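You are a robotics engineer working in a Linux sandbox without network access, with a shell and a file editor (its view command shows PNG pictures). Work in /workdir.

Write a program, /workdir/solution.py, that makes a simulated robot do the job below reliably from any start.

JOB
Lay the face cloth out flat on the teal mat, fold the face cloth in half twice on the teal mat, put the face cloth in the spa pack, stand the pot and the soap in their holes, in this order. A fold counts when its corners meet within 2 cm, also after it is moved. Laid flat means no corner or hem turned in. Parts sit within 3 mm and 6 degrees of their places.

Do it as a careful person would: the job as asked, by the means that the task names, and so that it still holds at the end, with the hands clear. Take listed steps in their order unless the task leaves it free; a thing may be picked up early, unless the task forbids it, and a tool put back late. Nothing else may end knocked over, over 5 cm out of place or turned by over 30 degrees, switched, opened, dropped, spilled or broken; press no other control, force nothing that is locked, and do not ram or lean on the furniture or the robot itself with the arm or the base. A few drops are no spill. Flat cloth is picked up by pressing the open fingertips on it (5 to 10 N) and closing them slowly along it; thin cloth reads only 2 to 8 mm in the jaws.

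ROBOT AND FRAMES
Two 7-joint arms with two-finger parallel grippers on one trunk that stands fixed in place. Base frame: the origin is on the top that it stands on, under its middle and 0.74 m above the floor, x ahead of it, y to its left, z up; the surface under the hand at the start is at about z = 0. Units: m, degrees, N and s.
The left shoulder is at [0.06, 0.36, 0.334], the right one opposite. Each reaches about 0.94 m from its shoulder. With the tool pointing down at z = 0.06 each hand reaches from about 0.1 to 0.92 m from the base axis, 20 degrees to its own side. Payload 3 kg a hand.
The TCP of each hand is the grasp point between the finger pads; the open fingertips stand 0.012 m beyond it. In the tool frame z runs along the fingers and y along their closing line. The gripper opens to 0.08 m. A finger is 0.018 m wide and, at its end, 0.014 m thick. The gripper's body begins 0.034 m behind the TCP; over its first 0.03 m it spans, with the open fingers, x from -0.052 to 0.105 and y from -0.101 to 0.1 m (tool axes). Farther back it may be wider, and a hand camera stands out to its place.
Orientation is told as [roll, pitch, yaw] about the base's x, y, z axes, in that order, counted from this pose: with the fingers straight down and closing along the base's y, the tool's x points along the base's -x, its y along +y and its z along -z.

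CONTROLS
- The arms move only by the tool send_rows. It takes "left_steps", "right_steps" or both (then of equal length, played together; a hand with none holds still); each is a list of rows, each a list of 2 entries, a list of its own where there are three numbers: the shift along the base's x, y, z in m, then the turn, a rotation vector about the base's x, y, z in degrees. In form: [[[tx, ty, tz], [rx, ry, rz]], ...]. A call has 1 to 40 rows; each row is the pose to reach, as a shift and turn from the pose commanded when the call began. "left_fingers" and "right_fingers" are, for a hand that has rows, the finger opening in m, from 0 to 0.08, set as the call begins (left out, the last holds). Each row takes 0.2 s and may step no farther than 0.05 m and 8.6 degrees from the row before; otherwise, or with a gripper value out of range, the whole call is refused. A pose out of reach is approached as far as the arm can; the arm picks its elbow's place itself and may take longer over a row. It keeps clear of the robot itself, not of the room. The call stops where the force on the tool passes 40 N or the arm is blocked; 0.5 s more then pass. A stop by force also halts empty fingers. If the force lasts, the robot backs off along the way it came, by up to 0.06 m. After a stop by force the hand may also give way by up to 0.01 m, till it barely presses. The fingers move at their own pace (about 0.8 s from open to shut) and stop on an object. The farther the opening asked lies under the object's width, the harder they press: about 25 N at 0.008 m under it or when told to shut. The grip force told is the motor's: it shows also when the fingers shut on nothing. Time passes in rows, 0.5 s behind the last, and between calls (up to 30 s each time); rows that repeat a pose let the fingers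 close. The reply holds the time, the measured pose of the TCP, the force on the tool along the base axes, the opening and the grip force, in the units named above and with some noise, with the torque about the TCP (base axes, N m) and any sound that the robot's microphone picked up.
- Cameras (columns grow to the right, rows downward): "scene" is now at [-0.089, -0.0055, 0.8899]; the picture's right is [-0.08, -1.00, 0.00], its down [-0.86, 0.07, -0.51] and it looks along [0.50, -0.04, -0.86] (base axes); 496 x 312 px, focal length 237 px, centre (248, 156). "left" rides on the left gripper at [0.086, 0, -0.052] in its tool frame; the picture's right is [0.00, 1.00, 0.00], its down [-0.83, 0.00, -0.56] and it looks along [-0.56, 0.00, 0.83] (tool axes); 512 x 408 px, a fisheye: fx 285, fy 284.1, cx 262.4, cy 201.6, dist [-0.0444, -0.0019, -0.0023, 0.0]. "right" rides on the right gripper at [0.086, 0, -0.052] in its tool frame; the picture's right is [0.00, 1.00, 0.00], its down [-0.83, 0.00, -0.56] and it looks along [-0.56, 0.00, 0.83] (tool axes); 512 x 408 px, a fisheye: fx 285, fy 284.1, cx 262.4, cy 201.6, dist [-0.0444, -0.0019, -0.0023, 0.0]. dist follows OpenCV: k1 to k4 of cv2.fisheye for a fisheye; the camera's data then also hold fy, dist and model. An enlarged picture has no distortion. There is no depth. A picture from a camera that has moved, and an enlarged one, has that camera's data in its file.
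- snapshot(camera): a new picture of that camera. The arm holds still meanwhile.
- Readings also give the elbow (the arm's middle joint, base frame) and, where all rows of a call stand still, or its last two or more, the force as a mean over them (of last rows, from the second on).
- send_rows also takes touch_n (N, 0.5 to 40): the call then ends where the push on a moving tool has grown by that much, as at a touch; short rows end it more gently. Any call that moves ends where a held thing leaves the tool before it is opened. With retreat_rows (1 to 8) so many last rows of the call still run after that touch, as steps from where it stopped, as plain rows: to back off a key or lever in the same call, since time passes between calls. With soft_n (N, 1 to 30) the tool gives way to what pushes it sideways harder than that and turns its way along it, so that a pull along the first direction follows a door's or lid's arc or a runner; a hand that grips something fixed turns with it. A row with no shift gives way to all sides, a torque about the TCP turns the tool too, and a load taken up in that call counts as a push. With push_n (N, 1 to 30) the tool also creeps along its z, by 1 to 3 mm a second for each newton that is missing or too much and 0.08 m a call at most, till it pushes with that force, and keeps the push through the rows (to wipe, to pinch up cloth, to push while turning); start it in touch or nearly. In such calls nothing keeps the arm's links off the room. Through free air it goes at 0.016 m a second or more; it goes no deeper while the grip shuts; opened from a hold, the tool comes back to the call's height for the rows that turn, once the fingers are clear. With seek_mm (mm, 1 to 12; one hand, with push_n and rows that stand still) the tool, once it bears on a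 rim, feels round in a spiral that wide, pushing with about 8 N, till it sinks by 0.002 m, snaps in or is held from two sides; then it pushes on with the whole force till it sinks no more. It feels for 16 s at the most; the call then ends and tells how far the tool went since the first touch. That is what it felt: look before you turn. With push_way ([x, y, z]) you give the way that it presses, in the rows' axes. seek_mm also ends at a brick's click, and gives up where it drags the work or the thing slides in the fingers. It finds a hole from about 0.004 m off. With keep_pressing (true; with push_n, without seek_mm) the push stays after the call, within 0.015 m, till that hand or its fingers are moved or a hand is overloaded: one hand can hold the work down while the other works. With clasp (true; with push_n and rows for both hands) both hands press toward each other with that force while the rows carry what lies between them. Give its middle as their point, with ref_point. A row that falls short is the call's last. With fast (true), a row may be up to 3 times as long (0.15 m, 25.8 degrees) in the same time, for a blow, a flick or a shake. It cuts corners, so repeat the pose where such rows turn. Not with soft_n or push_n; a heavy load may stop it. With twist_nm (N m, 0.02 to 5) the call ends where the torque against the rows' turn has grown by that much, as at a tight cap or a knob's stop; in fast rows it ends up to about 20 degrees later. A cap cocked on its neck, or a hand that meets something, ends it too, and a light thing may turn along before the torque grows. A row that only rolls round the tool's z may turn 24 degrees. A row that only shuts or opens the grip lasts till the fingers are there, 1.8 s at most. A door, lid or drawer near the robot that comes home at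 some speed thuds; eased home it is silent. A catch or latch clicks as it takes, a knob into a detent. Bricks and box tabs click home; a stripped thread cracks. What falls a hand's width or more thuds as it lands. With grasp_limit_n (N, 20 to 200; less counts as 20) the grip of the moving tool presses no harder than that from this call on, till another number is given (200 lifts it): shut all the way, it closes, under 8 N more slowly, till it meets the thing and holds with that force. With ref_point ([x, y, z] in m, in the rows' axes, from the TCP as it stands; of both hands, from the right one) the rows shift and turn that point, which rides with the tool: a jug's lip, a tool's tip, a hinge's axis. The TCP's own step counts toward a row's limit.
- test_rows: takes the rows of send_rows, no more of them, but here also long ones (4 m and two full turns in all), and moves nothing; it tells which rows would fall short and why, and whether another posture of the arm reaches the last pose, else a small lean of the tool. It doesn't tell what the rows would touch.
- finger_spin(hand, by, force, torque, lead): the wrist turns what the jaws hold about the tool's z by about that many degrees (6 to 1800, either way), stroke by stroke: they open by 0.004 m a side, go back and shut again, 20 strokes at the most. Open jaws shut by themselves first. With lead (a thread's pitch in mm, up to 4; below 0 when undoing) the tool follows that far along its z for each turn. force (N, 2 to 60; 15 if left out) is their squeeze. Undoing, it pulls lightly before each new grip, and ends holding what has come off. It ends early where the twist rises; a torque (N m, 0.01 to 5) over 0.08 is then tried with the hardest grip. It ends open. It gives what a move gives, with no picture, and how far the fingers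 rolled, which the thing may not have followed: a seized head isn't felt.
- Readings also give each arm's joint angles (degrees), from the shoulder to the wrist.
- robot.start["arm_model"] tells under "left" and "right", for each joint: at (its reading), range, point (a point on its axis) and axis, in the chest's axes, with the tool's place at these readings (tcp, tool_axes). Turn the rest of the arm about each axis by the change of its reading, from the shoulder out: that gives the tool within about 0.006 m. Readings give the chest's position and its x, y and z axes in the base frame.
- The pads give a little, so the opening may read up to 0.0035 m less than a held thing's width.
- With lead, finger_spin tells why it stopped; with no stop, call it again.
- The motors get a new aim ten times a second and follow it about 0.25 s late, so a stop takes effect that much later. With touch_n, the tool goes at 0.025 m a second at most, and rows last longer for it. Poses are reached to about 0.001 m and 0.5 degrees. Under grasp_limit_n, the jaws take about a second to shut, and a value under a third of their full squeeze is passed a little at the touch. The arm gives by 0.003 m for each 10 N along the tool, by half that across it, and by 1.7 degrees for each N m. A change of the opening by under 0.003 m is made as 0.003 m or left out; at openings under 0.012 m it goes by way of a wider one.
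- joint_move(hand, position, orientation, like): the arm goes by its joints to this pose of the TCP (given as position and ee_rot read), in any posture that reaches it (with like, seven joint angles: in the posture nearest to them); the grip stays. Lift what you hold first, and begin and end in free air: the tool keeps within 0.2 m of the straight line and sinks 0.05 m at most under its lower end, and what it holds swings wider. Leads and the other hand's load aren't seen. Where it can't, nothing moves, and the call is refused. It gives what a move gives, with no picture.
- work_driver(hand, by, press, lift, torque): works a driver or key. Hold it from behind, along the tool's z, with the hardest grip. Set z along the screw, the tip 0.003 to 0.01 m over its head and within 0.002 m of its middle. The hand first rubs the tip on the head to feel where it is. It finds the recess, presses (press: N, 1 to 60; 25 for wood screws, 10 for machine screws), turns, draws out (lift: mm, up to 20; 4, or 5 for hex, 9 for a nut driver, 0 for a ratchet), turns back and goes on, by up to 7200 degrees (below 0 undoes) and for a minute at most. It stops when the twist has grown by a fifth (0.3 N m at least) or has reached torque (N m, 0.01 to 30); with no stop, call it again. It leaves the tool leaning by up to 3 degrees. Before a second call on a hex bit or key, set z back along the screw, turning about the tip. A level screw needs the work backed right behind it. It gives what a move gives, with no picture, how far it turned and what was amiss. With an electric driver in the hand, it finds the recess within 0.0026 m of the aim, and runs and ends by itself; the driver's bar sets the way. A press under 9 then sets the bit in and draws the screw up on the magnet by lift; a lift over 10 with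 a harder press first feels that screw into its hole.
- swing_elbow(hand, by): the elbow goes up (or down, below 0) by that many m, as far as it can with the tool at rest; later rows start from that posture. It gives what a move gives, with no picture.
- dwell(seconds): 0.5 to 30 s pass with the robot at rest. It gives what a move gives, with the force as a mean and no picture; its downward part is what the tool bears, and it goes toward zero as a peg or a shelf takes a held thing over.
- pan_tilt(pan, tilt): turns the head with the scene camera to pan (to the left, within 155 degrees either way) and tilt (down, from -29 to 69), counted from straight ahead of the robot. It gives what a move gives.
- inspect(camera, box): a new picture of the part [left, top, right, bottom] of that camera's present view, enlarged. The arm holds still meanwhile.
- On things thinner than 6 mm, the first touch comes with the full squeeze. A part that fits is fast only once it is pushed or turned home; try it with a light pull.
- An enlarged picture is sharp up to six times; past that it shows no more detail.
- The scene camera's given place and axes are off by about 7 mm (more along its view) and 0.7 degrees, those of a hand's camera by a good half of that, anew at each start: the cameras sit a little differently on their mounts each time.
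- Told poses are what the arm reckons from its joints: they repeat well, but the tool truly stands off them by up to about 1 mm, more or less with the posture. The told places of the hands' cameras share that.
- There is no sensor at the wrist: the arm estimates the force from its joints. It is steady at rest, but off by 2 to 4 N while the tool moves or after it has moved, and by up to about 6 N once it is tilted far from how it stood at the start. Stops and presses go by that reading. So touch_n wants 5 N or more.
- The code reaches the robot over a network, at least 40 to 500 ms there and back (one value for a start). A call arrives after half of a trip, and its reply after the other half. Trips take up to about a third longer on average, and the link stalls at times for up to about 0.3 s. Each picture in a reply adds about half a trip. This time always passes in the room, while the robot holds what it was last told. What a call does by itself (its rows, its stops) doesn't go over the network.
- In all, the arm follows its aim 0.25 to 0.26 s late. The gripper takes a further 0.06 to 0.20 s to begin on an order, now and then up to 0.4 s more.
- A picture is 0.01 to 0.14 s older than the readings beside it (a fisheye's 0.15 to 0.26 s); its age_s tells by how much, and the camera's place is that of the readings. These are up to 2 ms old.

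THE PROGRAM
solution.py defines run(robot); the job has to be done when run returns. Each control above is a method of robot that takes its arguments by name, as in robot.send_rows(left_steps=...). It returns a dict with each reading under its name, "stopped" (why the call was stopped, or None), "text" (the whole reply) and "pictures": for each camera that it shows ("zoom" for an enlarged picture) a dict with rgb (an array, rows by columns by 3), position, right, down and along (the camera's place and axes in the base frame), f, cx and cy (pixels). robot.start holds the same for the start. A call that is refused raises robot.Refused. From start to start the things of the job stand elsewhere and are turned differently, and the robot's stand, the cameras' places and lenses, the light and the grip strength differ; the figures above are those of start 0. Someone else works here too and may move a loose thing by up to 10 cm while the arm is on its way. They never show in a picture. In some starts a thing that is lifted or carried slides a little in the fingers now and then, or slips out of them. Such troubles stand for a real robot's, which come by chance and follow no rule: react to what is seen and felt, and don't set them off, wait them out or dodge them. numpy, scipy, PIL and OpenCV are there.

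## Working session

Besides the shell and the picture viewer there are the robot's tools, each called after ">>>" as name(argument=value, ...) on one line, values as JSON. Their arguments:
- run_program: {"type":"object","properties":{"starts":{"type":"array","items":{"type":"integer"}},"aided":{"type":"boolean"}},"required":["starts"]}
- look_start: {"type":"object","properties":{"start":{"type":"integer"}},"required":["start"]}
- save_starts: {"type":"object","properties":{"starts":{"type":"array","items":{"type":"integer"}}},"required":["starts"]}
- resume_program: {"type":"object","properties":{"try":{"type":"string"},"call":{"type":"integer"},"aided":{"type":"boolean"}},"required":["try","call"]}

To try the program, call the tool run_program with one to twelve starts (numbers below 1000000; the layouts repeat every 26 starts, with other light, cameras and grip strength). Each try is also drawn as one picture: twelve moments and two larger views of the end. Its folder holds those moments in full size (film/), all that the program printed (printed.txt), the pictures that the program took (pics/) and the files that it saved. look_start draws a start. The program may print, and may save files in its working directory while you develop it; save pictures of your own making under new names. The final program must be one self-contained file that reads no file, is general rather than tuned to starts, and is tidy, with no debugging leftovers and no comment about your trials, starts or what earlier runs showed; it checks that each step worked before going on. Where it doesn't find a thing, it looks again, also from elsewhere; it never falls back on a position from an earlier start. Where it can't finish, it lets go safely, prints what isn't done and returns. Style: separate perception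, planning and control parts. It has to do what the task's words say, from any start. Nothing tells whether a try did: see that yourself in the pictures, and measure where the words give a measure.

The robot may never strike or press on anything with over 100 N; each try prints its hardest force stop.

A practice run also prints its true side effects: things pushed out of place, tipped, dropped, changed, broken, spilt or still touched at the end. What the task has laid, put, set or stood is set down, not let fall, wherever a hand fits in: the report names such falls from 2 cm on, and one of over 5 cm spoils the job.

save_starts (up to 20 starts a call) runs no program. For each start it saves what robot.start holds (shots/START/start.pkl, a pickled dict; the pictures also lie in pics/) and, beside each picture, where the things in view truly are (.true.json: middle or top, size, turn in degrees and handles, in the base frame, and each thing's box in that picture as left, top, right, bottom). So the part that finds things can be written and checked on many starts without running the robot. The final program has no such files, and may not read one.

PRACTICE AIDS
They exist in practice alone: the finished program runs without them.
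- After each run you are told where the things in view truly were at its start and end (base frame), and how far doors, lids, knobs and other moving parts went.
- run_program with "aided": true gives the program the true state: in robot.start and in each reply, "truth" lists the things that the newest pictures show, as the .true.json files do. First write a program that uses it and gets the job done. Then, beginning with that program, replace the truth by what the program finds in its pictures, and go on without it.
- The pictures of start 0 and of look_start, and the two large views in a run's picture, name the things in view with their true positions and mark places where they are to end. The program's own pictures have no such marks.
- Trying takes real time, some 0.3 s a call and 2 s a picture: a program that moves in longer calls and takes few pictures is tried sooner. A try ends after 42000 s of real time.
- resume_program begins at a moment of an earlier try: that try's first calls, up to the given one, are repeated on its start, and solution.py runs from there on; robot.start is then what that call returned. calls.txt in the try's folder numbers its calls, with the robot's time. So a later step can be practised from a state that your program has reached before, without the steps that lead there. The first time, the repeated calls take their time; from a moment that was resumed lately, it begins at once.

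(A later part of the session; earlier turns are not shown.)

```bash
cd /workdir; cat src/parts/c_cloth.py src/parts/z_dev.py src/x22.py; cat tools/build.sh tools/folds.py tools/stacks.py tools/off.py
```

```text
# ---- the cloth ----

@dataclass
class Corner:
    point: np.ndarray
    angle: float
    index: int


class Outline:
    """The cloth's outline from above: evenly spaced points, counter-clockwise."""
    STEP = 0.001

    def __init__(self, points, area):
        ring = gaussian_filter1d(points, 1.5, axis=0, mode='wrap')
        ring = np.vstack([ring, ring[:1]])
        way = np.concatenate([[0], np.cumsum(np.linalg.norm(np.diff(ring, axis=0), axis=1))])
        self.points = np.stack([np.interp(np.arange(0, way[-1], self.STEP), way, ring[:, i]) for i in (0, 1)], 1)
        self.area = area
        self.box, self.size = enclosing_box(self.points)

    def stretch(self, first, last):
        return self.points[np.arange(first, last + 1) % len(self.points)]

    def between(self, a, b):
        return self.stretch(a.index, a.index + (b.index - a.index) % len(self.points))

    def line(self, first, last):
        points = self.stretch(first, last)
        along = np.linalg.svd(points - points.mean(0))[2][0]
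        return points.mean(0), along * np.sign(along @ (points[-1] - points[0]))

    @cached_property
    def corners(self):
        """The sharp outward bends, each where the lines of its two hems cross."""
        ahead = np.roll(self.points, -22, 0) - self.points
        behind = self.points - np.roll(self.points, 22, 0)
        bend = (np.degrees(np.arctan2(*ahead.T[::-1]) - np.arctan2(*behind.T[::-1])) + 150) % 360 - 150
        peaks = (bend > 40) & (bend >= maximum_filter1d(bend, 51, mode='wrap'))
        corners = []
        for i in np.flatnonzero(peaks):
            (p, into), (q, out) = self.line(i - 30, i - 6), self.line(i + 6, i + 30)
            crossing = p + into * np.linalg.lstsq(np.stack([into, -out], 1), q - p, rcond=None)[0][0]
            point = crossing if length(crossing - self.points[i]) < 0.006 else self.points[i]
            corners.append(Corner(point, 180 - (heading(out) - heading(into)) % 360, i))
        return corners

    def bulge(self, a, b):
        """How far the outline strays from the straight line between two corners."""
        return float(np.abs((self.between(a, b) - a.point) @ left_of(direction(b.point - a.point))).max())

    def ripple(self, a, b):
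        """The size of the worst small kink in the hem between two corners."""
        hem = self.between(a, b)[8:-8] @ left_of(direction(b.point - a.point))
        return float(np.abs(hem - gaussian_filter1d(hem, 10, mode='nearest'))[8:-8].max()) if len(hem) > 30 else 0.0

    def depth(self, point):
        """How far inside the outline the point lies."""
        return cv2.pointPolygonTest(np.float32(self.points * 1000), (point * 1000).tolist(), True) / 1000

    def reach(self, point, way, width=0.009):
        """How far the cloth extends from the point along a direction, within a lane of that half-width."""
        lane = self.points[np.abs((self.points - point) @ left_of(way)) < width]
        along = (lane - point) @ way
        return float(np.median(along[along > along.max() - 0.012])) if len(lane) else 0.0


def find_cloth(views, z, grid=TABLE):
    """The outline of what all views that see a point take for cloth there, at that height."""
    points = raised(grid.xy, z)
    seen = np.array([view.sees(points) for view in views])
    pink = np.array([view.shows('pink', points) for view in views])
    blobs = grid.blobs(tidy((pink | ~seen).all(0) & seen.any(0), 5), 0.05 * CLOTH ** 2)
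    return Outline(*blobs[0]) if blobs else None


def cloth_in_tray(view, tray):
    outline = find_cloth([view], TRAY_RIM / 2, Grid.around(tray.centre, 0.24, 0.002))
    return outline if outline and tray.covers(outline.box.centre, TRAY) else None


def flat_corners(outline, slack=0.0):
    """The four corners, counter-clockwise, if the outline is that of the whole cloth lying flat."""
    corners = sorted(outline.corners, key=lambda corner: corner.angle)[:4]
    corners.sort(key=lambda corner: corner.index)
    if len(corners) < 4 or outline.area < 0.96 * CLOTH ** 2:
        return None
    for a, b in zip(corners, corners[1:] + corners[:1]):
        if abs(length(a.point - b.point) - CLOTH) > 0.0095 + slack or not 68 < a.angle < 100:
            return None
        if outline.bulge(a, b) > 0.016 or outline.ripple(a, b) > 0.002:
            return None
    return np.array([corner.point for corner in corners])


@dataclass
class Stack:
    """Folded cloth. Its frame's x points from the first crease to the hems, and its y along that crease."""
    outline: Outline
    frame: Frame
    views: list
    top: float

    @classmethod
    def seen(cls, views, near, yaw, layers):
        outline = find_cloth(views, (layers - 1) * LAYER + 0.002, Grid.around(near, 0.24, 0.001))
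        if outline is None:
            return None
        frame = Frame(outline.box.centre, nearest_turn(outline.box.yaw, yaw, 90))
        return cls(outline, frame, views, layers * LAYER - 0.001)

    def extent(self, axis, sign, lane):
        """How far the cloth reaches from the middle along one of its axes, in the lane at that offset."""
        start = self.frame.centre + self.frame.axes[1 - axis] * lane
        return self.outline.reach(start, self.frame.axes[axis] * sign, 0.006)

    def ledge(self, axis, sign, lanes):
        """How far lower layers stick out from under the top one on that side, in those lanes."""
        way, aside = self.frame.axes[axis] * sign, self.frame.axes[1 - axis]
        rim = np.array([self.frame.centre + aside * lane + way * self.extent(axis, sign, lane) for lane in lanes])
        view = min(self.views, key=lambda view: length(view.place[:2] - rim.mean(0)))
        middle = raised(rim - way * 0.0185, self.top)
        offsets, strength = view.steps(view.light, middle, np.tile(way, (len(rim), 1)), 0.0155)
        found = strength > 0.045
        return 0.0185 - float(np.median(offsets[found])) if found.mean() > 0.5 else 0.0


def check_strip(strip):
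    """The cloth must be folded in half, hem on hem."""
    widths = [strip.extent(0, 1, lane) + strip.extent(0, -1, lane) for lane in (-0.12, 0.12)]
    if strip.outline.area > 0.545 * CLOTH ** 2 or not 0.29 < strip.outline.size[0] < 0.33 or max(widths) > 0.158:
        raise Setback('the corners do not meet after the first fold')


def check_square(square):
    """The cloth must be folded in four, corner on corner."""
    if square.outline.size[0] > 0.19:
        raise Setback('the corners do not meet after the second fold')


def check_in_bay(square, pack):
    bay = Frame(pack.world(BAY), pack.yaw)
    if np.abs(bay.local(square.outline.points)).max() > 0.11:
        raise Setback('the cloth does not lie within the bay')


# ---- development wrapper (not part of the program) ----
import os, pickle, time, traceback
DEV = dict(n=0, rec=[], tag='', truth={}, log=open('log.txt', 'w'), arms=None, start=int(os.getcwd().split('start')[-1]))
def say(*a):
    t = DEV['arms'].state['t'] if DEV['arms'] else 0
    DEV['log'].write(f"{DEV['n']:4d} {t:6.1f} " + ' '.join(str(x) for x in a) + '\n'); DEV['log'].flush()
def mm(v): return np.round(np.asarray(v, float) * 1000).astype(int).tolist()
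def true(name, key='centre'): return next((t for t in DEV['truth'] if t['name'] == name and key in t), None)
def cloth_truth():
    t = true('face cloth')
    if not t: return ''
    c = np.array(t['own_corners']); xy = c[:, :2]
    far = max(length(a - b) for a in xy for b in xy)
    if t['lies_open'] > 0.65: d = 'sides %s mid %s' % (mm([length(xy[i] - xy[i - 1]) for i in range(4)]), mm(xy.mean(0)))
    elif far > 0.1: d = 'c0-c3 %s c1-c2 %s' % (mm(c[0] - c[3]), mm(c[1] - c[2]))
    else: d = 'x %s y %s z %s SPREAD %d' % (mm(xy[:, 0] - xy[:, 0].mean()), mm(xy[:, 1] - xy[:, 1].mean()), mm(c[:, 2]), round(far * 1000))
    return 'TRUE open %.2f top %d %s' % (t['lies_open'], t['top_z'] * 1000, d)
_call = Arms.call
def call(self, control, **kw):
    DEV['arms'] = self; DEV['n'] += 1
    r = _call(self, control, **kw)
    if r.get('pictures'):
        DEV['truth'] = r.get('truth') or []
        cam = kw.get('camera')
        DEV['rec'].append(dict(n=DEV['n'], t=self.state['t'], control=control, camera=cam, tag=DEV['tag'], truth=DEV['truth'], width=self.width('left'),
                               pose=self.pose(cam) if cam in HANDS else None))
    for l in r['text'].split('\n'):
        if l and not l.startswith(('t:', 'left_', 'right_', 'left j', 'right j', 'chest', 'head', 'truth', 'stops so far', 'every row')) and 'changed by as much' not in l and control not in ('snapshot', 'inspect'):
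            say('   TXT', control, l[:170])
    return r
Arms.call = call
_init = Setback.__init__
def _sinit(self, *a): _init(self, *a); say('SETBACK', *a)
Setback.__init__ = _sinit
def dump():
    pickle.dump(dict(rec=DEV['rec'], notes=DEV.get('notes', []), cams={k: (c.cast, c.mount) for k, c in DEV['arms'].cameras.items()}), open('rec.pkl', 'wb'))
def wrap(cls, name, after=None, tag=False):
    f = getattr(cls, name)
    def g(self, *a, **k):
        if tag: DEV['tag'] = name; say('>>', name)
        r = f(self, *a, **k)
        if after:
            try: after(self, r, *a, **k)
            except Setback: raise
            except Exception: say('DEVERR', traceback.format_exc())
        return r
    setattr(cls, name, g)
def fr(f): return '%s %.1f z%.1f' % (np.round(f.centre * 1000, 1).tolist(), f.yaw, f.z * 1000)
def tr(name):
    t = true(name); return 'TRUE %s %s tilt %s foot %s' % (mm(t['centre'][:2]), t['yaw'], t['tilt'], t['foot_top_z'][0]) if t else ''
FULL = {'pot': 'night cream pot', 'soap': 'boxed soap'}
def zoom(view, cam, point, half):
    px = view.project(raised(point + box_corners((2 * half, 2 * half)), 0.012)); lo, hi = px.min(0), px.max(0)
    box = [int(max(lo[0], 0)), int(max(lo[1], 0)), int(min(hi[0], 511)), int(min(hi[1], 407))]
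    if box[2] - box[0] > 20 and box[3] - box[1] > 20: DEV['arms'].call('inspect', camera=cam, box=box)
def stack_text(s):
    return 'size %s area %.3f ledge x+ %s y- %s y+ %s' % (mm(s.outline.size), s.outline.area / 0.09, mm(s.ledge(0, 1, np.linspace(-.06, -.02, 9))), mm(s.ledge(1, -1, np.linspace(0.02, .06, 9))), mm(s.ledge(1, 1, np.linspace(0.02, .06, 9))))
def after_cloth(self, r, *a):
    o = r[0]
    say('cloth area %.3f' % (o.area / 0.09), 'corners', [(mm(c.point), round(c.angle)) for c in o.corners], 'flat' if flat_corners(o) is not None else '', cloth_truth()); dump()
def after_stack(self, s, near, yaw, layers):
    say('stack', layers, stack_text(s), cloth_truth()); zoom(s.views[0], 'left', s.frame.centre, 0.10); dump()
def after_fold1(self, s, *a):
    say('RES fold1', stack_text(s), 'w', mm([s.extent(0, 1, l) + s.extent(0, -1, l) for l in (0.12, -0.12)]), cloth_truth())
    for v, cam, side in zip(s.views, HANDS, (1, -1)): zoom(v, cam, s.frame.world((0, side * 0.10)), 0.09)
def after_pinch(self, r, grip, *a, **k):
    say('pinch', *['%s %s w%.1f g%.0f' % (h[0], mm(self.pose(h)[:3]), self.width(h) * 1000, self.state[h + '_grip_force']) for h in grip])
wrap(Lookout, 'survey', lambda s, r: say('mat', fr(s.mat), true('teal mat', 'top')), True)
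wrap(Lookout, 'pack', lambda s, r: say('pack', fr(r), tr('spa pack')))
wrap(Lookout, 'hole', lambda s, r, p, part: say('hole', fr(r), 'same' if r is p else '', tr('spa pack')))
wrap(Lookout, 'tray', lambda s, r: say('tray', fr(r[0]), bool(r[1]), tr('face cloth tray')))
wrap(Lookout, 'part', lambda s, r, p: say(p.name, fr(r), tr(FULL[p.name])))
wrap(Lookout, 'held', lambda s, r, h, p: say('held', None if r is None else np.round(r * 1000, 1), 'tcp', np.round(s.arms.pose(h)[:4] * [1000, 1000, 1000, 1], 1).tolist(), tr(FULL[p.name])))
wrap(Lookout, 'cloth', after_cloth); wrap(Lookout, 'stack', after_stack); wrap(Arms, 'pinch', after_pinch)
wrap(Arms, 'feel_down', lambda s, r, hands, floor: DEV['tag'] in ('insert', 'is_seated', 'pick') and say('felt', r, round(s.pose(hands[0])[2] * 1000, 1), 'torque', s.state[hands[0] + '_torque']))
wrap(Arms, 'gather', lambda s, r, hands, p: say('gather', *['%s %s w%.1f g%.0f' % (h[0], mm(s.pose(h)[:3]), s.width(h) * 1000, s.state[h + '_grip_force']) for h in hands]))
wrap(Arms, 'carry', lambda s, r, path, *a: say('carried', *['%s w%.1f g%.0f' % (h[0], s.width(h) * 1000, s.state[h + '_grip_force']) for h in path[0]]))
for _n in ('lay_from_tray', 'lay_again', 'draw_out', 'drape', 'restore_tray'): wrap(ClothWork, _n, None, True)
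wrap(ClothWork, 'stretch', lambda s, r, w: say('stretched', mm(r)))
wrap(ClothWork, 'flatten', lambda s, r, *a, **k: say('RES flat', cloth_truth()))
wrap(ClothWork, 'fold_once', None, True); wrap(ClothWork, 'see_strip', after_fold1)
wrap(ClothWork, 'fold_twice', lambda s, r, *a: say('RES fold2', stack_text(r), cloth_truth()), True)
wrap(ClothWork, 'stow', lambda s, r, *a: say('RES stow', stack_text(r), 'off', mm(r.frame.centre - s.pack.world(BAY)), cloth_truth()), True)
wrap(PartWork, 'set_on_mat', None, True); wrap(PartWork, 'rub_in', lambda s, r: say('rubbed')); wrap(Arms, 'unwind', None, True); wrap(PartWork, 'pick', None, True); wrap(PartWork, 'insert', None, True)
def after_seated(s, r):
    t, p = true(FULL[s.part.name]), true('spa pack')
    say('RES seated', s.part.name, r, tr(FULL[s.part.name]), t and p and np.round((Frame(np.array(p['centre'][:2]), p['yaw']).local(t['centre'][:2]) - s.part.hole) * 1000, 1)); dump()
wrap(PartWork, 'is_seated', after_seated, True)
_run = run
def run(robot):
    t0 = time.time()
    try: _run(robot)
    except Exception: say('ERROR', traceback.format_exc()); raise
    finally:
        say('END real %d s' % (time.time() - t0))
        if DEV['arms']: dump()


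# ---- experiment 22 ----
ClothWork.LAYS, PartWork.TRIES = 7, 4
def tilted(way, angle):
    return {h: p + np.array([0, 0, 0, 0, 0, angle if h == 'left' else -angle]) for h, p in way.items()}
def x_fold_once(self, outline, corners, tilt):
    DEV['tag'] = 'fold_once'
    grip, lift, lay = first_fold(outline, corners, self.site)
    if tilt:
        gap, crease = length((grip['left'] - grip['right'])[:2]), self.site - X * 0.06
        lift[-1] = tilted(lift[-1], tilt)
        lay = [tilted(abreast(crease + X * a, gap, z), t) for a, z, t in ((0.16, 0.15, tilt), (0.11, 0.108, tilt), (0.03, 0.041, 8), (0, 0.026, 0))]
    self.arms.pinch(grip, 0.04)
    say('VAR tilt', tilt)
    self.arms.carry(lift, 0.03)
    self.arms.move(lay, 0.025)
    self.let_go(HANDS)
    return self.see_strip()
def x_jog(self, sq, kind, size=0.143):
    DEV['tag'] = 'jog'; f, arms = sq.frame, self.arms
    xp, xm = sq.extent(0, 1, -0.05), sq.extent(0, -1, -0.05)
    ym, yp = sq.extent(1, -1, 0.05), sq.extent(1, 1, 0.05)
    if kind == 'y':
        a, b, yaw, opening = (xp - 0.043, -ym - 0.02), (xp - 0.043, yp - size - 0.009), -90, 0.04
    elif kind == 'x':
        a, b, yaw, opening = (xp + 0.02, -ym + 0.043), (size - xm + 0.009, -ym + 0.043), 0, 0.04
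    else:
        tip, out = np.array([size - xm, yp - size]), unit(-45)
        b = tip + out * (0.009 - 0.012); a = b + out * 0.035; yaw, opening = -45, 0.024
    a, b = f.world(a), f.world(b)
    arms.visit('left', pose(a, 0.05, f.yaw + yaw), opening)
    if not arms.feel_down(['left'], 0.0145):
        arms.move(solo('left', pose(b, 0.0145, f.yaw + yaw), pose(b + direction(a - b) * 0.015, 0.0145, f.yaw + yaw)), 0.005)
    else: say('jog touched', mm(arms.pose('left')[:3]))
    sq = self.lookout.stack(f.centre, f.yaw, 4)
    say('RES jog', kind, stack_text(sq), cloth_truth())
    return sq
def x_carry_out(self):
    s = DEV['start']
    for turn in range(3):
        if turn and self.arms.state['t'] > 480: break
        try:
            flat = self.flatten(self.lookout.cloth(self.site)[0] if turn else None)
            strip = x_fold_once(self, *flat, (0, 35, 55)[(s + turn) % 3])
            check_strip(strip)
            square = self.fold_twice(strip)
            check_square(square)
            for kind in ('y', 'xy', 'v', '')[(s // 3 + turn) % 4]:
                square = x_jog(self, square, kind)
            stowed = self.stow(square)
            check_square(stowed)
            check_in_bay(stowed, self.pack)
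        except Setback as setback:
            self.set_down()
ClothWork.carry_out = x_carry_out
#!/bin/bash
# build.sh [extra files]: solution.py = parts a..y + extras
cd /workdir; cat src/parts/[a-y]_*.py "$@" > solution.py; python3 -m py_compile solution.py && wc -l solution.py
"""folds.py RUN...: fold results by layer (bottom to top), in the stack's own axes."""
import sys,re; sys.path.insert(0,'/workdir/tools')
from off import *
mm=lambda v:np.round(np.asarray(v)*1000).astype(int).tolist()
def cloth(R,n):
    for r in [r for r in R.rec if r['n']<=n][::-1][:4]:
        t=tru(r,'face cloth')
        if t: return np.array(t['own_corners']),t
    return None,None
for R in runs(*map(int,sys.argv[1:])):
    order=None
    for n,l in R.lines('RES (flat|fold|stow|jog)|VAR'):
        if 'VAR' in l: var=l[12:]; continue
        c,t=cloth(R,n)
        if c is None: continue
        if 'RES flat' in l:
            d=c[:,:2]-c[:,:2].mean(0); f=lambda a,b:int(np.argmax(d@(a,b)))
            order=[f(-1,-1),f(1,-1),f(1,1),f(-1,1)]; var=''
        elif 'fold1' in l:
            q=c[order]; print('%s %2d:%3d order %s %-12s top %2d left b-t %s right b-t %s'%(R.d[-11:-8],R.start,n,''.join(map(str,order)),var,t['top_z']*1000,mm((q[3]-q[2])[:2]),mm((q[0]-q[1])[:2])), re.search(r'size \S+ \S+',l).group(0),re.search(r'w \S+ \S+',l).group(0))
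        else:
            q=c[order]; q[:,:2]-=q[1,:2]; print('            %-6s top %2d x %s y %s z %s %s'%(l.split()[3],t['top_z']*1000,mm(q[:,0]),mm(q[:,1]),mm(q[:,2]),l[l.find('SPREAD'):][:10]))
"""stacks.py RUN PATTERN [cols]: plan views of the zooms at log lines matching the pattern, with true corners."""
import sys,re; sys.path.insert(0,'/workdir/tools')
from off import *
ims=[]
for R in runs(int(sys.argv[1])):
    for n,l in R.lines(sys.argv[2]):
        r=[r for r in R.rec if r['n']<=n and r['control']=='inspect'][-1]; t=tru(r,'face cloth')
        if not t: continue
        c=np.array(t['centre'][:2]); im,px=plan(R.view(r),c,0.105,0.0007,0.018)
        im=np.clip((im.astype(float)-40)*1.35,0,255).astype(np.uint8)
        for i,q in enumerate(t['own_corners']): cv2.circle(im,px(q),2,(0,255,255),-1); cv2.putText(im,'%d'%i,px(q),0,0.4,(0,255,255),1)
        m=re.search(r'SPREAD (\d+)',l); cv2.putText(im,'%d:%d %s'%(R.start,n,m.group(1) if m else ''),(3,14),0,0.5,(255,255,255),1); ims.append(im)
k=int(sys.argv[3]) if len(sys.argv)>3 else 6
ims+=[np.zeros_like(ims[0])]*(-len(ims)%k)
cv2.imwrite('/workdir/view/m.png',np.vstack([np.hstack(ims[i:i+k]) for i in range(0,len(ims),k)]))
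"""Offline helpers: load the program's parts and saved pictures."""
import sys,glob,json,os,types,numpy as np,cv2
sys.path.insert(0,'/workdir/tools')
from geo import load
from mont import montage
from scipy.spatial.transform import Rotation as Rot
M=types.ModuleType('M'); sys.modules['M']=M
exec(compile(''.join(open(f).read() for f in sorted(glob.glob('/workdir/src/parts/[a-y]_*.py'))),'main','exec'),M.__dict__)
CAM=np.array([[0,1,0],[-0.829,0,-0.559],[-0.559,0,0.829]]); DOWN=np.diag([-1.,1,-1])
def view(f,cams):
    p=load(f); kind=f[:-4].split('_')[-1]
    if kind in('scene','zoom'): return M.View(p,cams['scene'])
    T=np.array([p['right'],p['down'],p['along']]).T@CAM
    return M.View(p,cams[kind],Rot.from_matrix(T@DOWN))
def cams(): return {k:M.Camera() for k in('scene','left','right')}
def truth(s,n,k='centre'):
    return next((t for t in json.load(open(f'/workdir/shots/{s%26}/pics/000_scene.true.json'))['things'] if t['name']==n and k in t),None)
def plan(v,c,half,res,z):
    n=int(2*half/res); g=(np.arange(n)-(n-1)/2)*res
    X=np.stack([c[0]-g[:,None]+0*g[None],c[1]-g[None]+0*g[:,None],np.full((n,n),z)],-1)
    uv=v.project(X).astype(np.float32)-0.5
    im=cv2.remap(np.asarray(v.picture['rgb'],np.uint8),uv[...,0],uv[...,1],cv2.INTER_CUBIC)[:,:,::-1].copy()
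    return im,(lambda p:(int(round((c[1]-p[1])/res+(n-1)/2)),int(round((c[0]-p[0])/res+(n-1)/2))))
import pickle
class Run:
    """A try made with the development wrapper."""
    def __init__(s,d):
        s.d=d if d.startswith('/') else '/workdir/runs/'+d; s.start=int(s.d.split('start')[-1]); R=pickle.load(open(s.d+'/rec.pkl','rb')); s.rec=R['rec']; s.notes=R.get('notes')
        s.cams={k:M.Camera(c,m) for k,(c,m) in R['cams'].items()}; s.log=open(s.d+'/log.txt').read().split('\n')
        fs=sorted((f for f in glob.glob(s.d+'/pics/*.png') if not os.path.basename(f).startswith('000_')),key=lambda f:int(os.path.basename(f).split('_')[0]))
        for r,f in zip(s.rec,fs):
            assert f[:-4].split('_')[-1]==('zoom' if r['control']=='inspect' else r['camera']),(f,r['n'],r['camera'])
            r['file']=f
    def file(s,r): return r['file']
    def view(s,r): return M.View(load(s.file(r)),s.cams[r['camera']],None if r['pose'] is None else M.orientation(r['pose']))
    def at(s,n): return next(r for r in s.rec if r['n']==n)
    def lines(s,pat):
        import re; return [(int(l[:4]),l) for l in s.log if re.search(pat,l) and l[:4].strip().isdigit()]
def tru(r,name,key='centre'): return next((t for t in r['truth'] if t['name']==name and key in t),None)
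def runs(*ns): return [Run(d) for n in ns for d in sorted(glob.glob('/workdir/runs/%03d_start*'%n),key=lambda d:int(d.split('start')[-1])) if os.path.exists(d+'/rec.pkl')]
```

```bash
cd /workdir; cat src/parts/b_see.py
```

```text
# ======================================================================================
# Perception
# ======================================================================================

@dataclass
class Camera:
    """What has been learnt about a camera: its colour cast and its shift and turn on its mount."""
    cast: np.ndarray = None
    mount: np.ndarray = field(default_factory=lambda: np.zeros(6))


class Grid:
    """A level raster over the table; columns run along x and rows along y."""

    def __init__(self, xs, ys, cell):
        self.cell = cell
        self.xy = np.stack(np.meshgrid(np.arange(*xs, cell), np.arange(*ys, cell)), -1)

    @classmethod
    def around(cls, centre, half, cell):
        return cls(centre[0] + np.array([-half, half]), centre[1] + np.array([-half, half]), cell)

    def world(self, pixels):
        return self.xy[0, 0] + np.asarray(pixels, float) * self.cell

    def blobs(self, mask, least_area):
        """The outlines (counter-clockwise) and areas of the mask's patches, the largest first."""
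        contours = cv2.findContours(mask.astype(np.uint8), cv2.RETR_EXTERNAL, cv2.CHAIN_APPROX_NONE)[0]
        found = [(self.world(c[::-1, 0]), cv2.contourArea(c) * self.cell ** 2) for c in contours]
        return sorted((blob for blob in found if blob[1] >= least_area), key=lambda blob: -blob[1])


TABLE = Grid(*WORKSPACE, 0.002)


class View:
    """One picture, with the means to look up what it shows at points of the base frame."""

    def __init__(self, picture, camera, wrist=None):
        self.picture, self.camera, self.wrist = picture, camera, wrist
        self.rgb = np.asarray(picture['rgb'], np.float32)
        if camera.cast is None:
            camera.cast = self.colour_cast()

    def pose(self, mount=None):
        """The camera's place and its axes (as rows), put right for how it sits on its mount."""
        mount = self.camera.mount if mount is None else mount
        place = np.array(self.picture['position'], float)
        axes = np.array([self.picture[name] for name in ('right', 'down', 'along')], float)
        if self.wrist is None:
            return place, axes
        return place + self.wrist.apply(mount[:3]), Rotation.from_rotvec(self.wrist.apply(mount[3:])).apply(axes)

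    @property
    def place(self):
        return self.pose()[0]

    def project(self, points):
        place, axes = self.pose()
        x, y, z = np.moveaxis((points - place) @ axes.T, -1, 0)
        lens = self.picture
        if lens.get('model') == 'fisheye':
            radius = np.hypot(x, y) + 1e-12
            angle = np.arctan2(radius, z)
            scale = angle * (1 + sum(k * angle ** (2 * i + 2) for i, k in enumerate(lens['dist']))) / radius
        else:
            scale = 1 / np.maximum(z, 1e-6)
        return np.stack([lens['cx'] + lens['f'] * x * scale, lens['cy'] + lens.get('fy', lens['f']) * y * scale], -1)

    def sees(self, points):
        """Which points lie in the picture and clear of the hand's own fingers."""
        pixels = self.project(points)
        seen = ((pixels > 2) & (pixels < np.array(self.rgb.shape[1::-1]) - 2)).all(-1)
        if self.wrist is not None:
            rays = (points - self.place) @ self.wrist.as_matrix()
            seen &= rays[..., 0] < -1.15 * rays[..., 2]
            if self.picture.get('model') == 'fisheye':
                seen &= np.linalg.norm(pixels - (self.picture['cx'], self.picture['cy']), axis=-1) < 270
        return seen

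    def sample(self, image, points):
        pixels = self.project(points) - 0.5
        return map_coordinates(image, [pixels[..., 1], pixels[..., 0]], order=1, mode='nearest')

    @cached_property
    def logs(self):
        return np.log(cv2.GaussianBlur(self.rgb, (0, 0), 0.7) + 8)

    def colour_cast(self):
        """The tint of the grey table top."""
        points = raised(TABLE.xy[::4, ::4].reshape(-1, 2), 0)
        points = points[self.sees(points)]
        logs = np.stack([self.sample(self.logs[..., i], points) for i in range(3)], -1)
        tints = (logs[:, [0, 2]] - logs[:, [1]])[(logs[:, 1] > np.log(70)) & (logs.max(1) < np.log(255))]
        cast = np.zeros(2)
        for radius in (0.2, 0.12, 0.06):
            near = tints[np.linalg.norm(tints - cast, axis=1) < radius]
            cast = np.median(near, 0) if len(near) else cast
        return cast

    @cached_property
    def light(self):
        return self.logs.mean(-1)

    @cached_property
    def red(self):
        return self.logs[..., 0] - self.logs[..., 1] - self.camera.cast[0]

    @cached_property
    def blue(self):
        return self.logs[..., 2] - self.logs[..., 1] - self.camera.cast[1]

    def shows(self, colour, points):
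        """Which points show the given colour."""
        red, blue = self.sample(self.red, points), self.sample(self.blue, points)
        tests = {
            'pink': lambda: (red > 0.14) & (blue > -0.12),
            'teal': lambda: (red < -0.16) & (blue > -0.08),
            'green': lambda: (red < -0.04) & (blue < -0.13),
            'yellow': lambda: (red > 0.05) & (blue < -0.4),
            'blue': lambda: (blue > 0.15) & (blue + red > 0.05),
            'grey': lambda: np.hypot(red, blue) < 0.1,
        }
        return tests[colour]()

    def mask(self, colour, grid, z):
        points = raised(grid.xy, z)
        return self.shows(colour, points) & self.sees(points)

    def steps(self, image, points, normals, reach):
        """How far along each level normal the image falls off most steeply, and by how much."""
        offsets = np.linspace(-reach, reach, 41)
        profiles = self.sample(image, points[:, None] + offsets[None, :, None] * raised(normals, 0)[:, None])
        pixel = np.median(np.linalg.norm(points - self.place, axis=1)) / self.picture['f']
        spread = max(0.8 * pixel / (offsets[1] - offsets[0]), 1.0)
        fall = -gaussian_filter1d(profiles, spread, axis=1, order=1, mode='nearest')
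        rows, best = np.arange(len(points)), fall[:, 1:-1].argmax(1) + 1
        before, peak, after = fall[rows, best - 1], fall[rows, best], fall[rows, best + 1]
        fraction = np.clip(0.5 * (before - after) / np.minimum(before - 2 * peak + after, -1e-9), -1, 1)
        strength = np.where((peak >= before) & (peak >= after), peak * spread * 2.5, 0)
        return offsets[best] + fraction * (offsets[1] - offsets[0]), strength


def tidy(mask, opening=3, closing=3):
    mask = cv2.morphologyEx(mask.astype(np.uint8), cv2.MORPH_OPEN, np.ones((opening, opening), np.uint8))
    return cv2.morphologyEx(mask, cv2.MORPH_CLOSE, np.ones((closing, closing), np.uint8))


# ---- the mat, and the hand cameras by it ----

def find_mat(view):
    for outline, area in TABLE.blobs(tidy(view.mask('teal', TABLE, 0), 5), 0.5 * MAT ** 2):
        frame, size = enclosing_box(outline)
        if np.abs(size - MAT).max() < 0.04:
            return Frame(frame.centre, nearest_turn(frame.yaw, 0, 90))
    return None


def mat_edge_rays(view, mat, reach):
    """Rays to the mat's edge in the camera's axes, and the edge's normals in the mat's axes."""
    local, normals = box_outline((MAT, MAT), margin=0.012, step=0.006)
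    points, outward = raised(mat.world(local), 0), normals @ mat.axes
    offsets, strength = view.steps(-view.logs[..., 0], points, outward, reach)
    points = points + raised(outward * offsets[:, None], 0)
    aside = raised(outward * 0.005, 0)
    good = (strength > 0.15) & view.sees(points + aside) & view.shows('teal', points - aside)
    good &= view.shows('grey', points + aside)
    place, axes = view.pose()
    return (points[good] - place) @ axes.T, normals[good]


def calibrate(views, mat):
    """Fit the mat's place and the cameras' seats to the mat's edges; the cameras are updated."""
    cameras = list({id(view.camera): view.camera for view in views}.values())
    slots = [3 + 6 * [id(camera) for camera in cameras].index(id(view.camera)) for view in views]
    doubt = np.tile([0.004] * 3 + [0.007] * 3, len(cameras))
    state = np.concatenate([mat.centre, [np.radians(mat.yaw)], *[camera.mount for camera in cameras]])
    for reach in (0.02, 0.006, 0.003):
        edges = [mat_edge_rays(view, mat, reach) for view in views]

        def misfit(state):
            frame, misses = Frame(state[:2], np.degrees(state[2])), []
            for view, slot, (rays, normals) in zip(views, slots, edges):
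                place, axes = view.pose(state[slot:slot + 6])
                rays = rays @ axes
                hits = place[:2] - rays[:, :2] * place[2] / rays[:, 2:]
                misses.append(((frame.local(hits) * normals).sum(1) - MAT / 2) / 0.0006)
            return np.concatenate(misses + [state[3:] / doubt])

        state = least_squares(misfit, state, loss='soft_l1' if reach > 0.01 else 'cauchy', x_scale=0.005).x
        mat = Frame(state[:2], np.degrees(state[2]))
        for view, slot in zip(views, slots):
            view.camera.mount = state[slot:slot + 6]
    misses = misfit(state)[:-len(doubt)]
    return mat if np.sum(np.abs(misses) < 2) > 40 * len(views) else None


# ---- rigid things ----

@dataclass
class Edge:
    """The outline of a block or a hole between two heights; its image is high inside and low outside."""
    outline: tuple
    low: float
    high: float
    image: callable
    hollow: bool = False

    def trace(self, view, frame, reach):
        """The outline's points that the view shows: where they belong, their normals, and the rays' ends."""
        local, normals = self.outline
        points, outward = frame.world(local), normals @ frame.axes
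        wall_shows = (((view.place[:2] - points) * outward).sum(1) > 0) != self.hollow
        points = raised(points, frame.z + np.where(wall_shows, self.low, self.high))
        offsets, strength = view.steps(self.image(view), points, outward, reach)
        found = strength > max(0.08, 0.3 * np.percentile(strength, 75))
        ends = points[found] + raised(outward * offsets[:, None], 0)[found]
        towards = view.place - ends
        return local[found], normals[found], ends[:, :2], towards[:, :2] / towards[:, 2:]


def fit_frame(views, frame, edge, reaches, turn=True, lift=False):
    """Move the frame till the edge matches the pictures; gives it and the share of the edge that fits."""
    for reach in reaches:
        local, normals, ends, slopes = map(np.concatenate, zip(*[edge.trace(view, frame, reach) for view in views]))
        if len(local) < 12:
            return frame, 0.0

        def moved(change):
            return Frame(frame.centre + change[:2], frame.yaw + turn * change[2] * 1000, frame.z + lift * change[3])

        def misfit(change):
            seen = moved(change).local(ends + slopes * lift * change[3])
            return np.append(((seen - local) * normals).sum(1) - change[4], change[2:] * (0.01, 0.05, 1 + 3 * lift))

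        fit = least_squares(misfit, np.zeros(5), loss='cauchy', f_scale=reach / 5, x_scale=0.001)
        frame = moved(fit.x)
    return frame, float(np.sum(np.abs(fit.fun[:-3]) < 0.0012) / (len(views) * len(edge.outline[0])))


def match_rim(grid, image, size, yaws):
    """The frame in which a rectangle's outline covers the highest mean of the image, and that mean."""
    half = int(length(size) / 2 / grid.cell) + 2
    image = np.pad(image.astype(np.float32), half)
    outline = box_outline(size, margin=0.012, step=grid.cell)[0]
    best = (None, -np.inf)
    for yaw in yaws:
        stencil = np.zeros((2 * half + 1,) * 2, np.float32)
        columns, rows = np.rint(Frame(np.zeros(2), yaw).world(outline) / grid.cell + half).astype(int).T
        stencil[rows, columns] = 1
        _, score, _, spot = cv2.minMaxLoc(cv2.matchTemplate(image, stencil / stencil.sum(), cv2.TM_CCORR))
        if score > best[1]:
            best = (Frame(grid.world(spot), float(yaw)), score)
    return best


def find_tray(view, near):
    """The tray by its bright rim, headed to the left."""
    grid = Grid.around(near, 0.24, 0.002)
    points = raised(grid.xy, TRAY_RIM - 0.001)
    light = cv2.GaussianBlur(view.sample(view.light, points), (0, 0), 0.8)
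    ridge = np.minimum(cv2.morphologyEx(light, cv2.MORPH_TOPHAT, np.ones((7, 7), np.uint8)), 0.2) * view.sees(points)
    frame, score = match_rim(grid, ridge, np.array(TRAY) - 0.004, np.arange(0, 180, 1.5))
    return frame if score > 0.07 else None


def find_pack(view):
    """The pack by its green walls, headed towards its end with the holes."""
    green = view.mask('green', TABLE, PACK_RIM - 0.004).astype(np.float32)
    frame, score = match_rim(TABLE, cv2.GaussianBlur(green, (0, 0), 1.5), np.array(PACK) - 0.005, range(0, 180, 3))
    if score < 0.3:
        return None
    end = np.array([(x, y) for x in (0.075, 0.128) for y in np.linspace(-0.08, 0.08, 17)])
    teal = [view.shows('teal', raised(frame.world(end * sign), INSERT_TOP)).mean() for sign in (1, -1)]
    return Frame(frame.centre, frame.yaw + 180 * (teal[1] > teal[0])) if max(teal) > 0.25 else None


def hole_edge(part):
    return Edge(part.hole_outline(), HOLE_FLOOR, INSERT_TOP, lambda view: view.light, hollow=True)


def fit_pack(view, pack):
    """The pack's frame from a picture taken above it."""
    rim = Edge(box_outline(PACK, margin=0.01), 0, PACK_RIM, lambda view: -view.blue)
    pack, share = fit_frame([view], pack, rim, (0.012, 0.005, 0.003))
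    return pack if share > 0.4 else None


def fit_hole(view, pack, part):
    """The pack's frame, put right so that the part's hole lies where a close picture shows it."""
    pack, share = fit_frame([view], pack, hole_edge(part), (0.007, 0.003, 0.002), turn=not part.is_round)
    return pack if share > 0.6 else None


def spot_part(view, part, z):
    """The part's rough frame, from the patches of its colour taken to lie at that height."""
    mask = view.mask(part.colour, TABLE, z)
    spread = cv2.dilate(mask.astype(np.uint8), np.ones((int(0.7 * max(part.size) / TABLE.cell),) * 2, np.uint8))
    count, labels = cv2.connectedComponents(spread)
    patches = sorted((TABLE.xy[mask & (labels == label)] for label in range(1, count)), key=len, reverse=True)
    for patch in patches:
        frame, size = enclosing_box(patch)
        if len(patch) * TABLE.cell ** 2 > 0.15 * np.prod(part.size) and size[0] < max(part.size) + 0.05:
            return Frame(frame.centre, frame.yaw - 90, z - part.height)
    return None


def fit_part(views, part, frame, lift=False):
    """The frame of the upright part, and the share of its outline that fits."""
    if part.is_round:
        edge = Edge(part.outline(), part.height - LID, part.height, lambda view: view.blue - 0.5 * view.light)
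    else:
        edge = Edge(part.outline(), 0, part.height, lambda view: -view.blue)
    return fit_frame(views, frame, edge, (0.009, 0.005, 0.003, 0.002), not part.is_round, lift)
```

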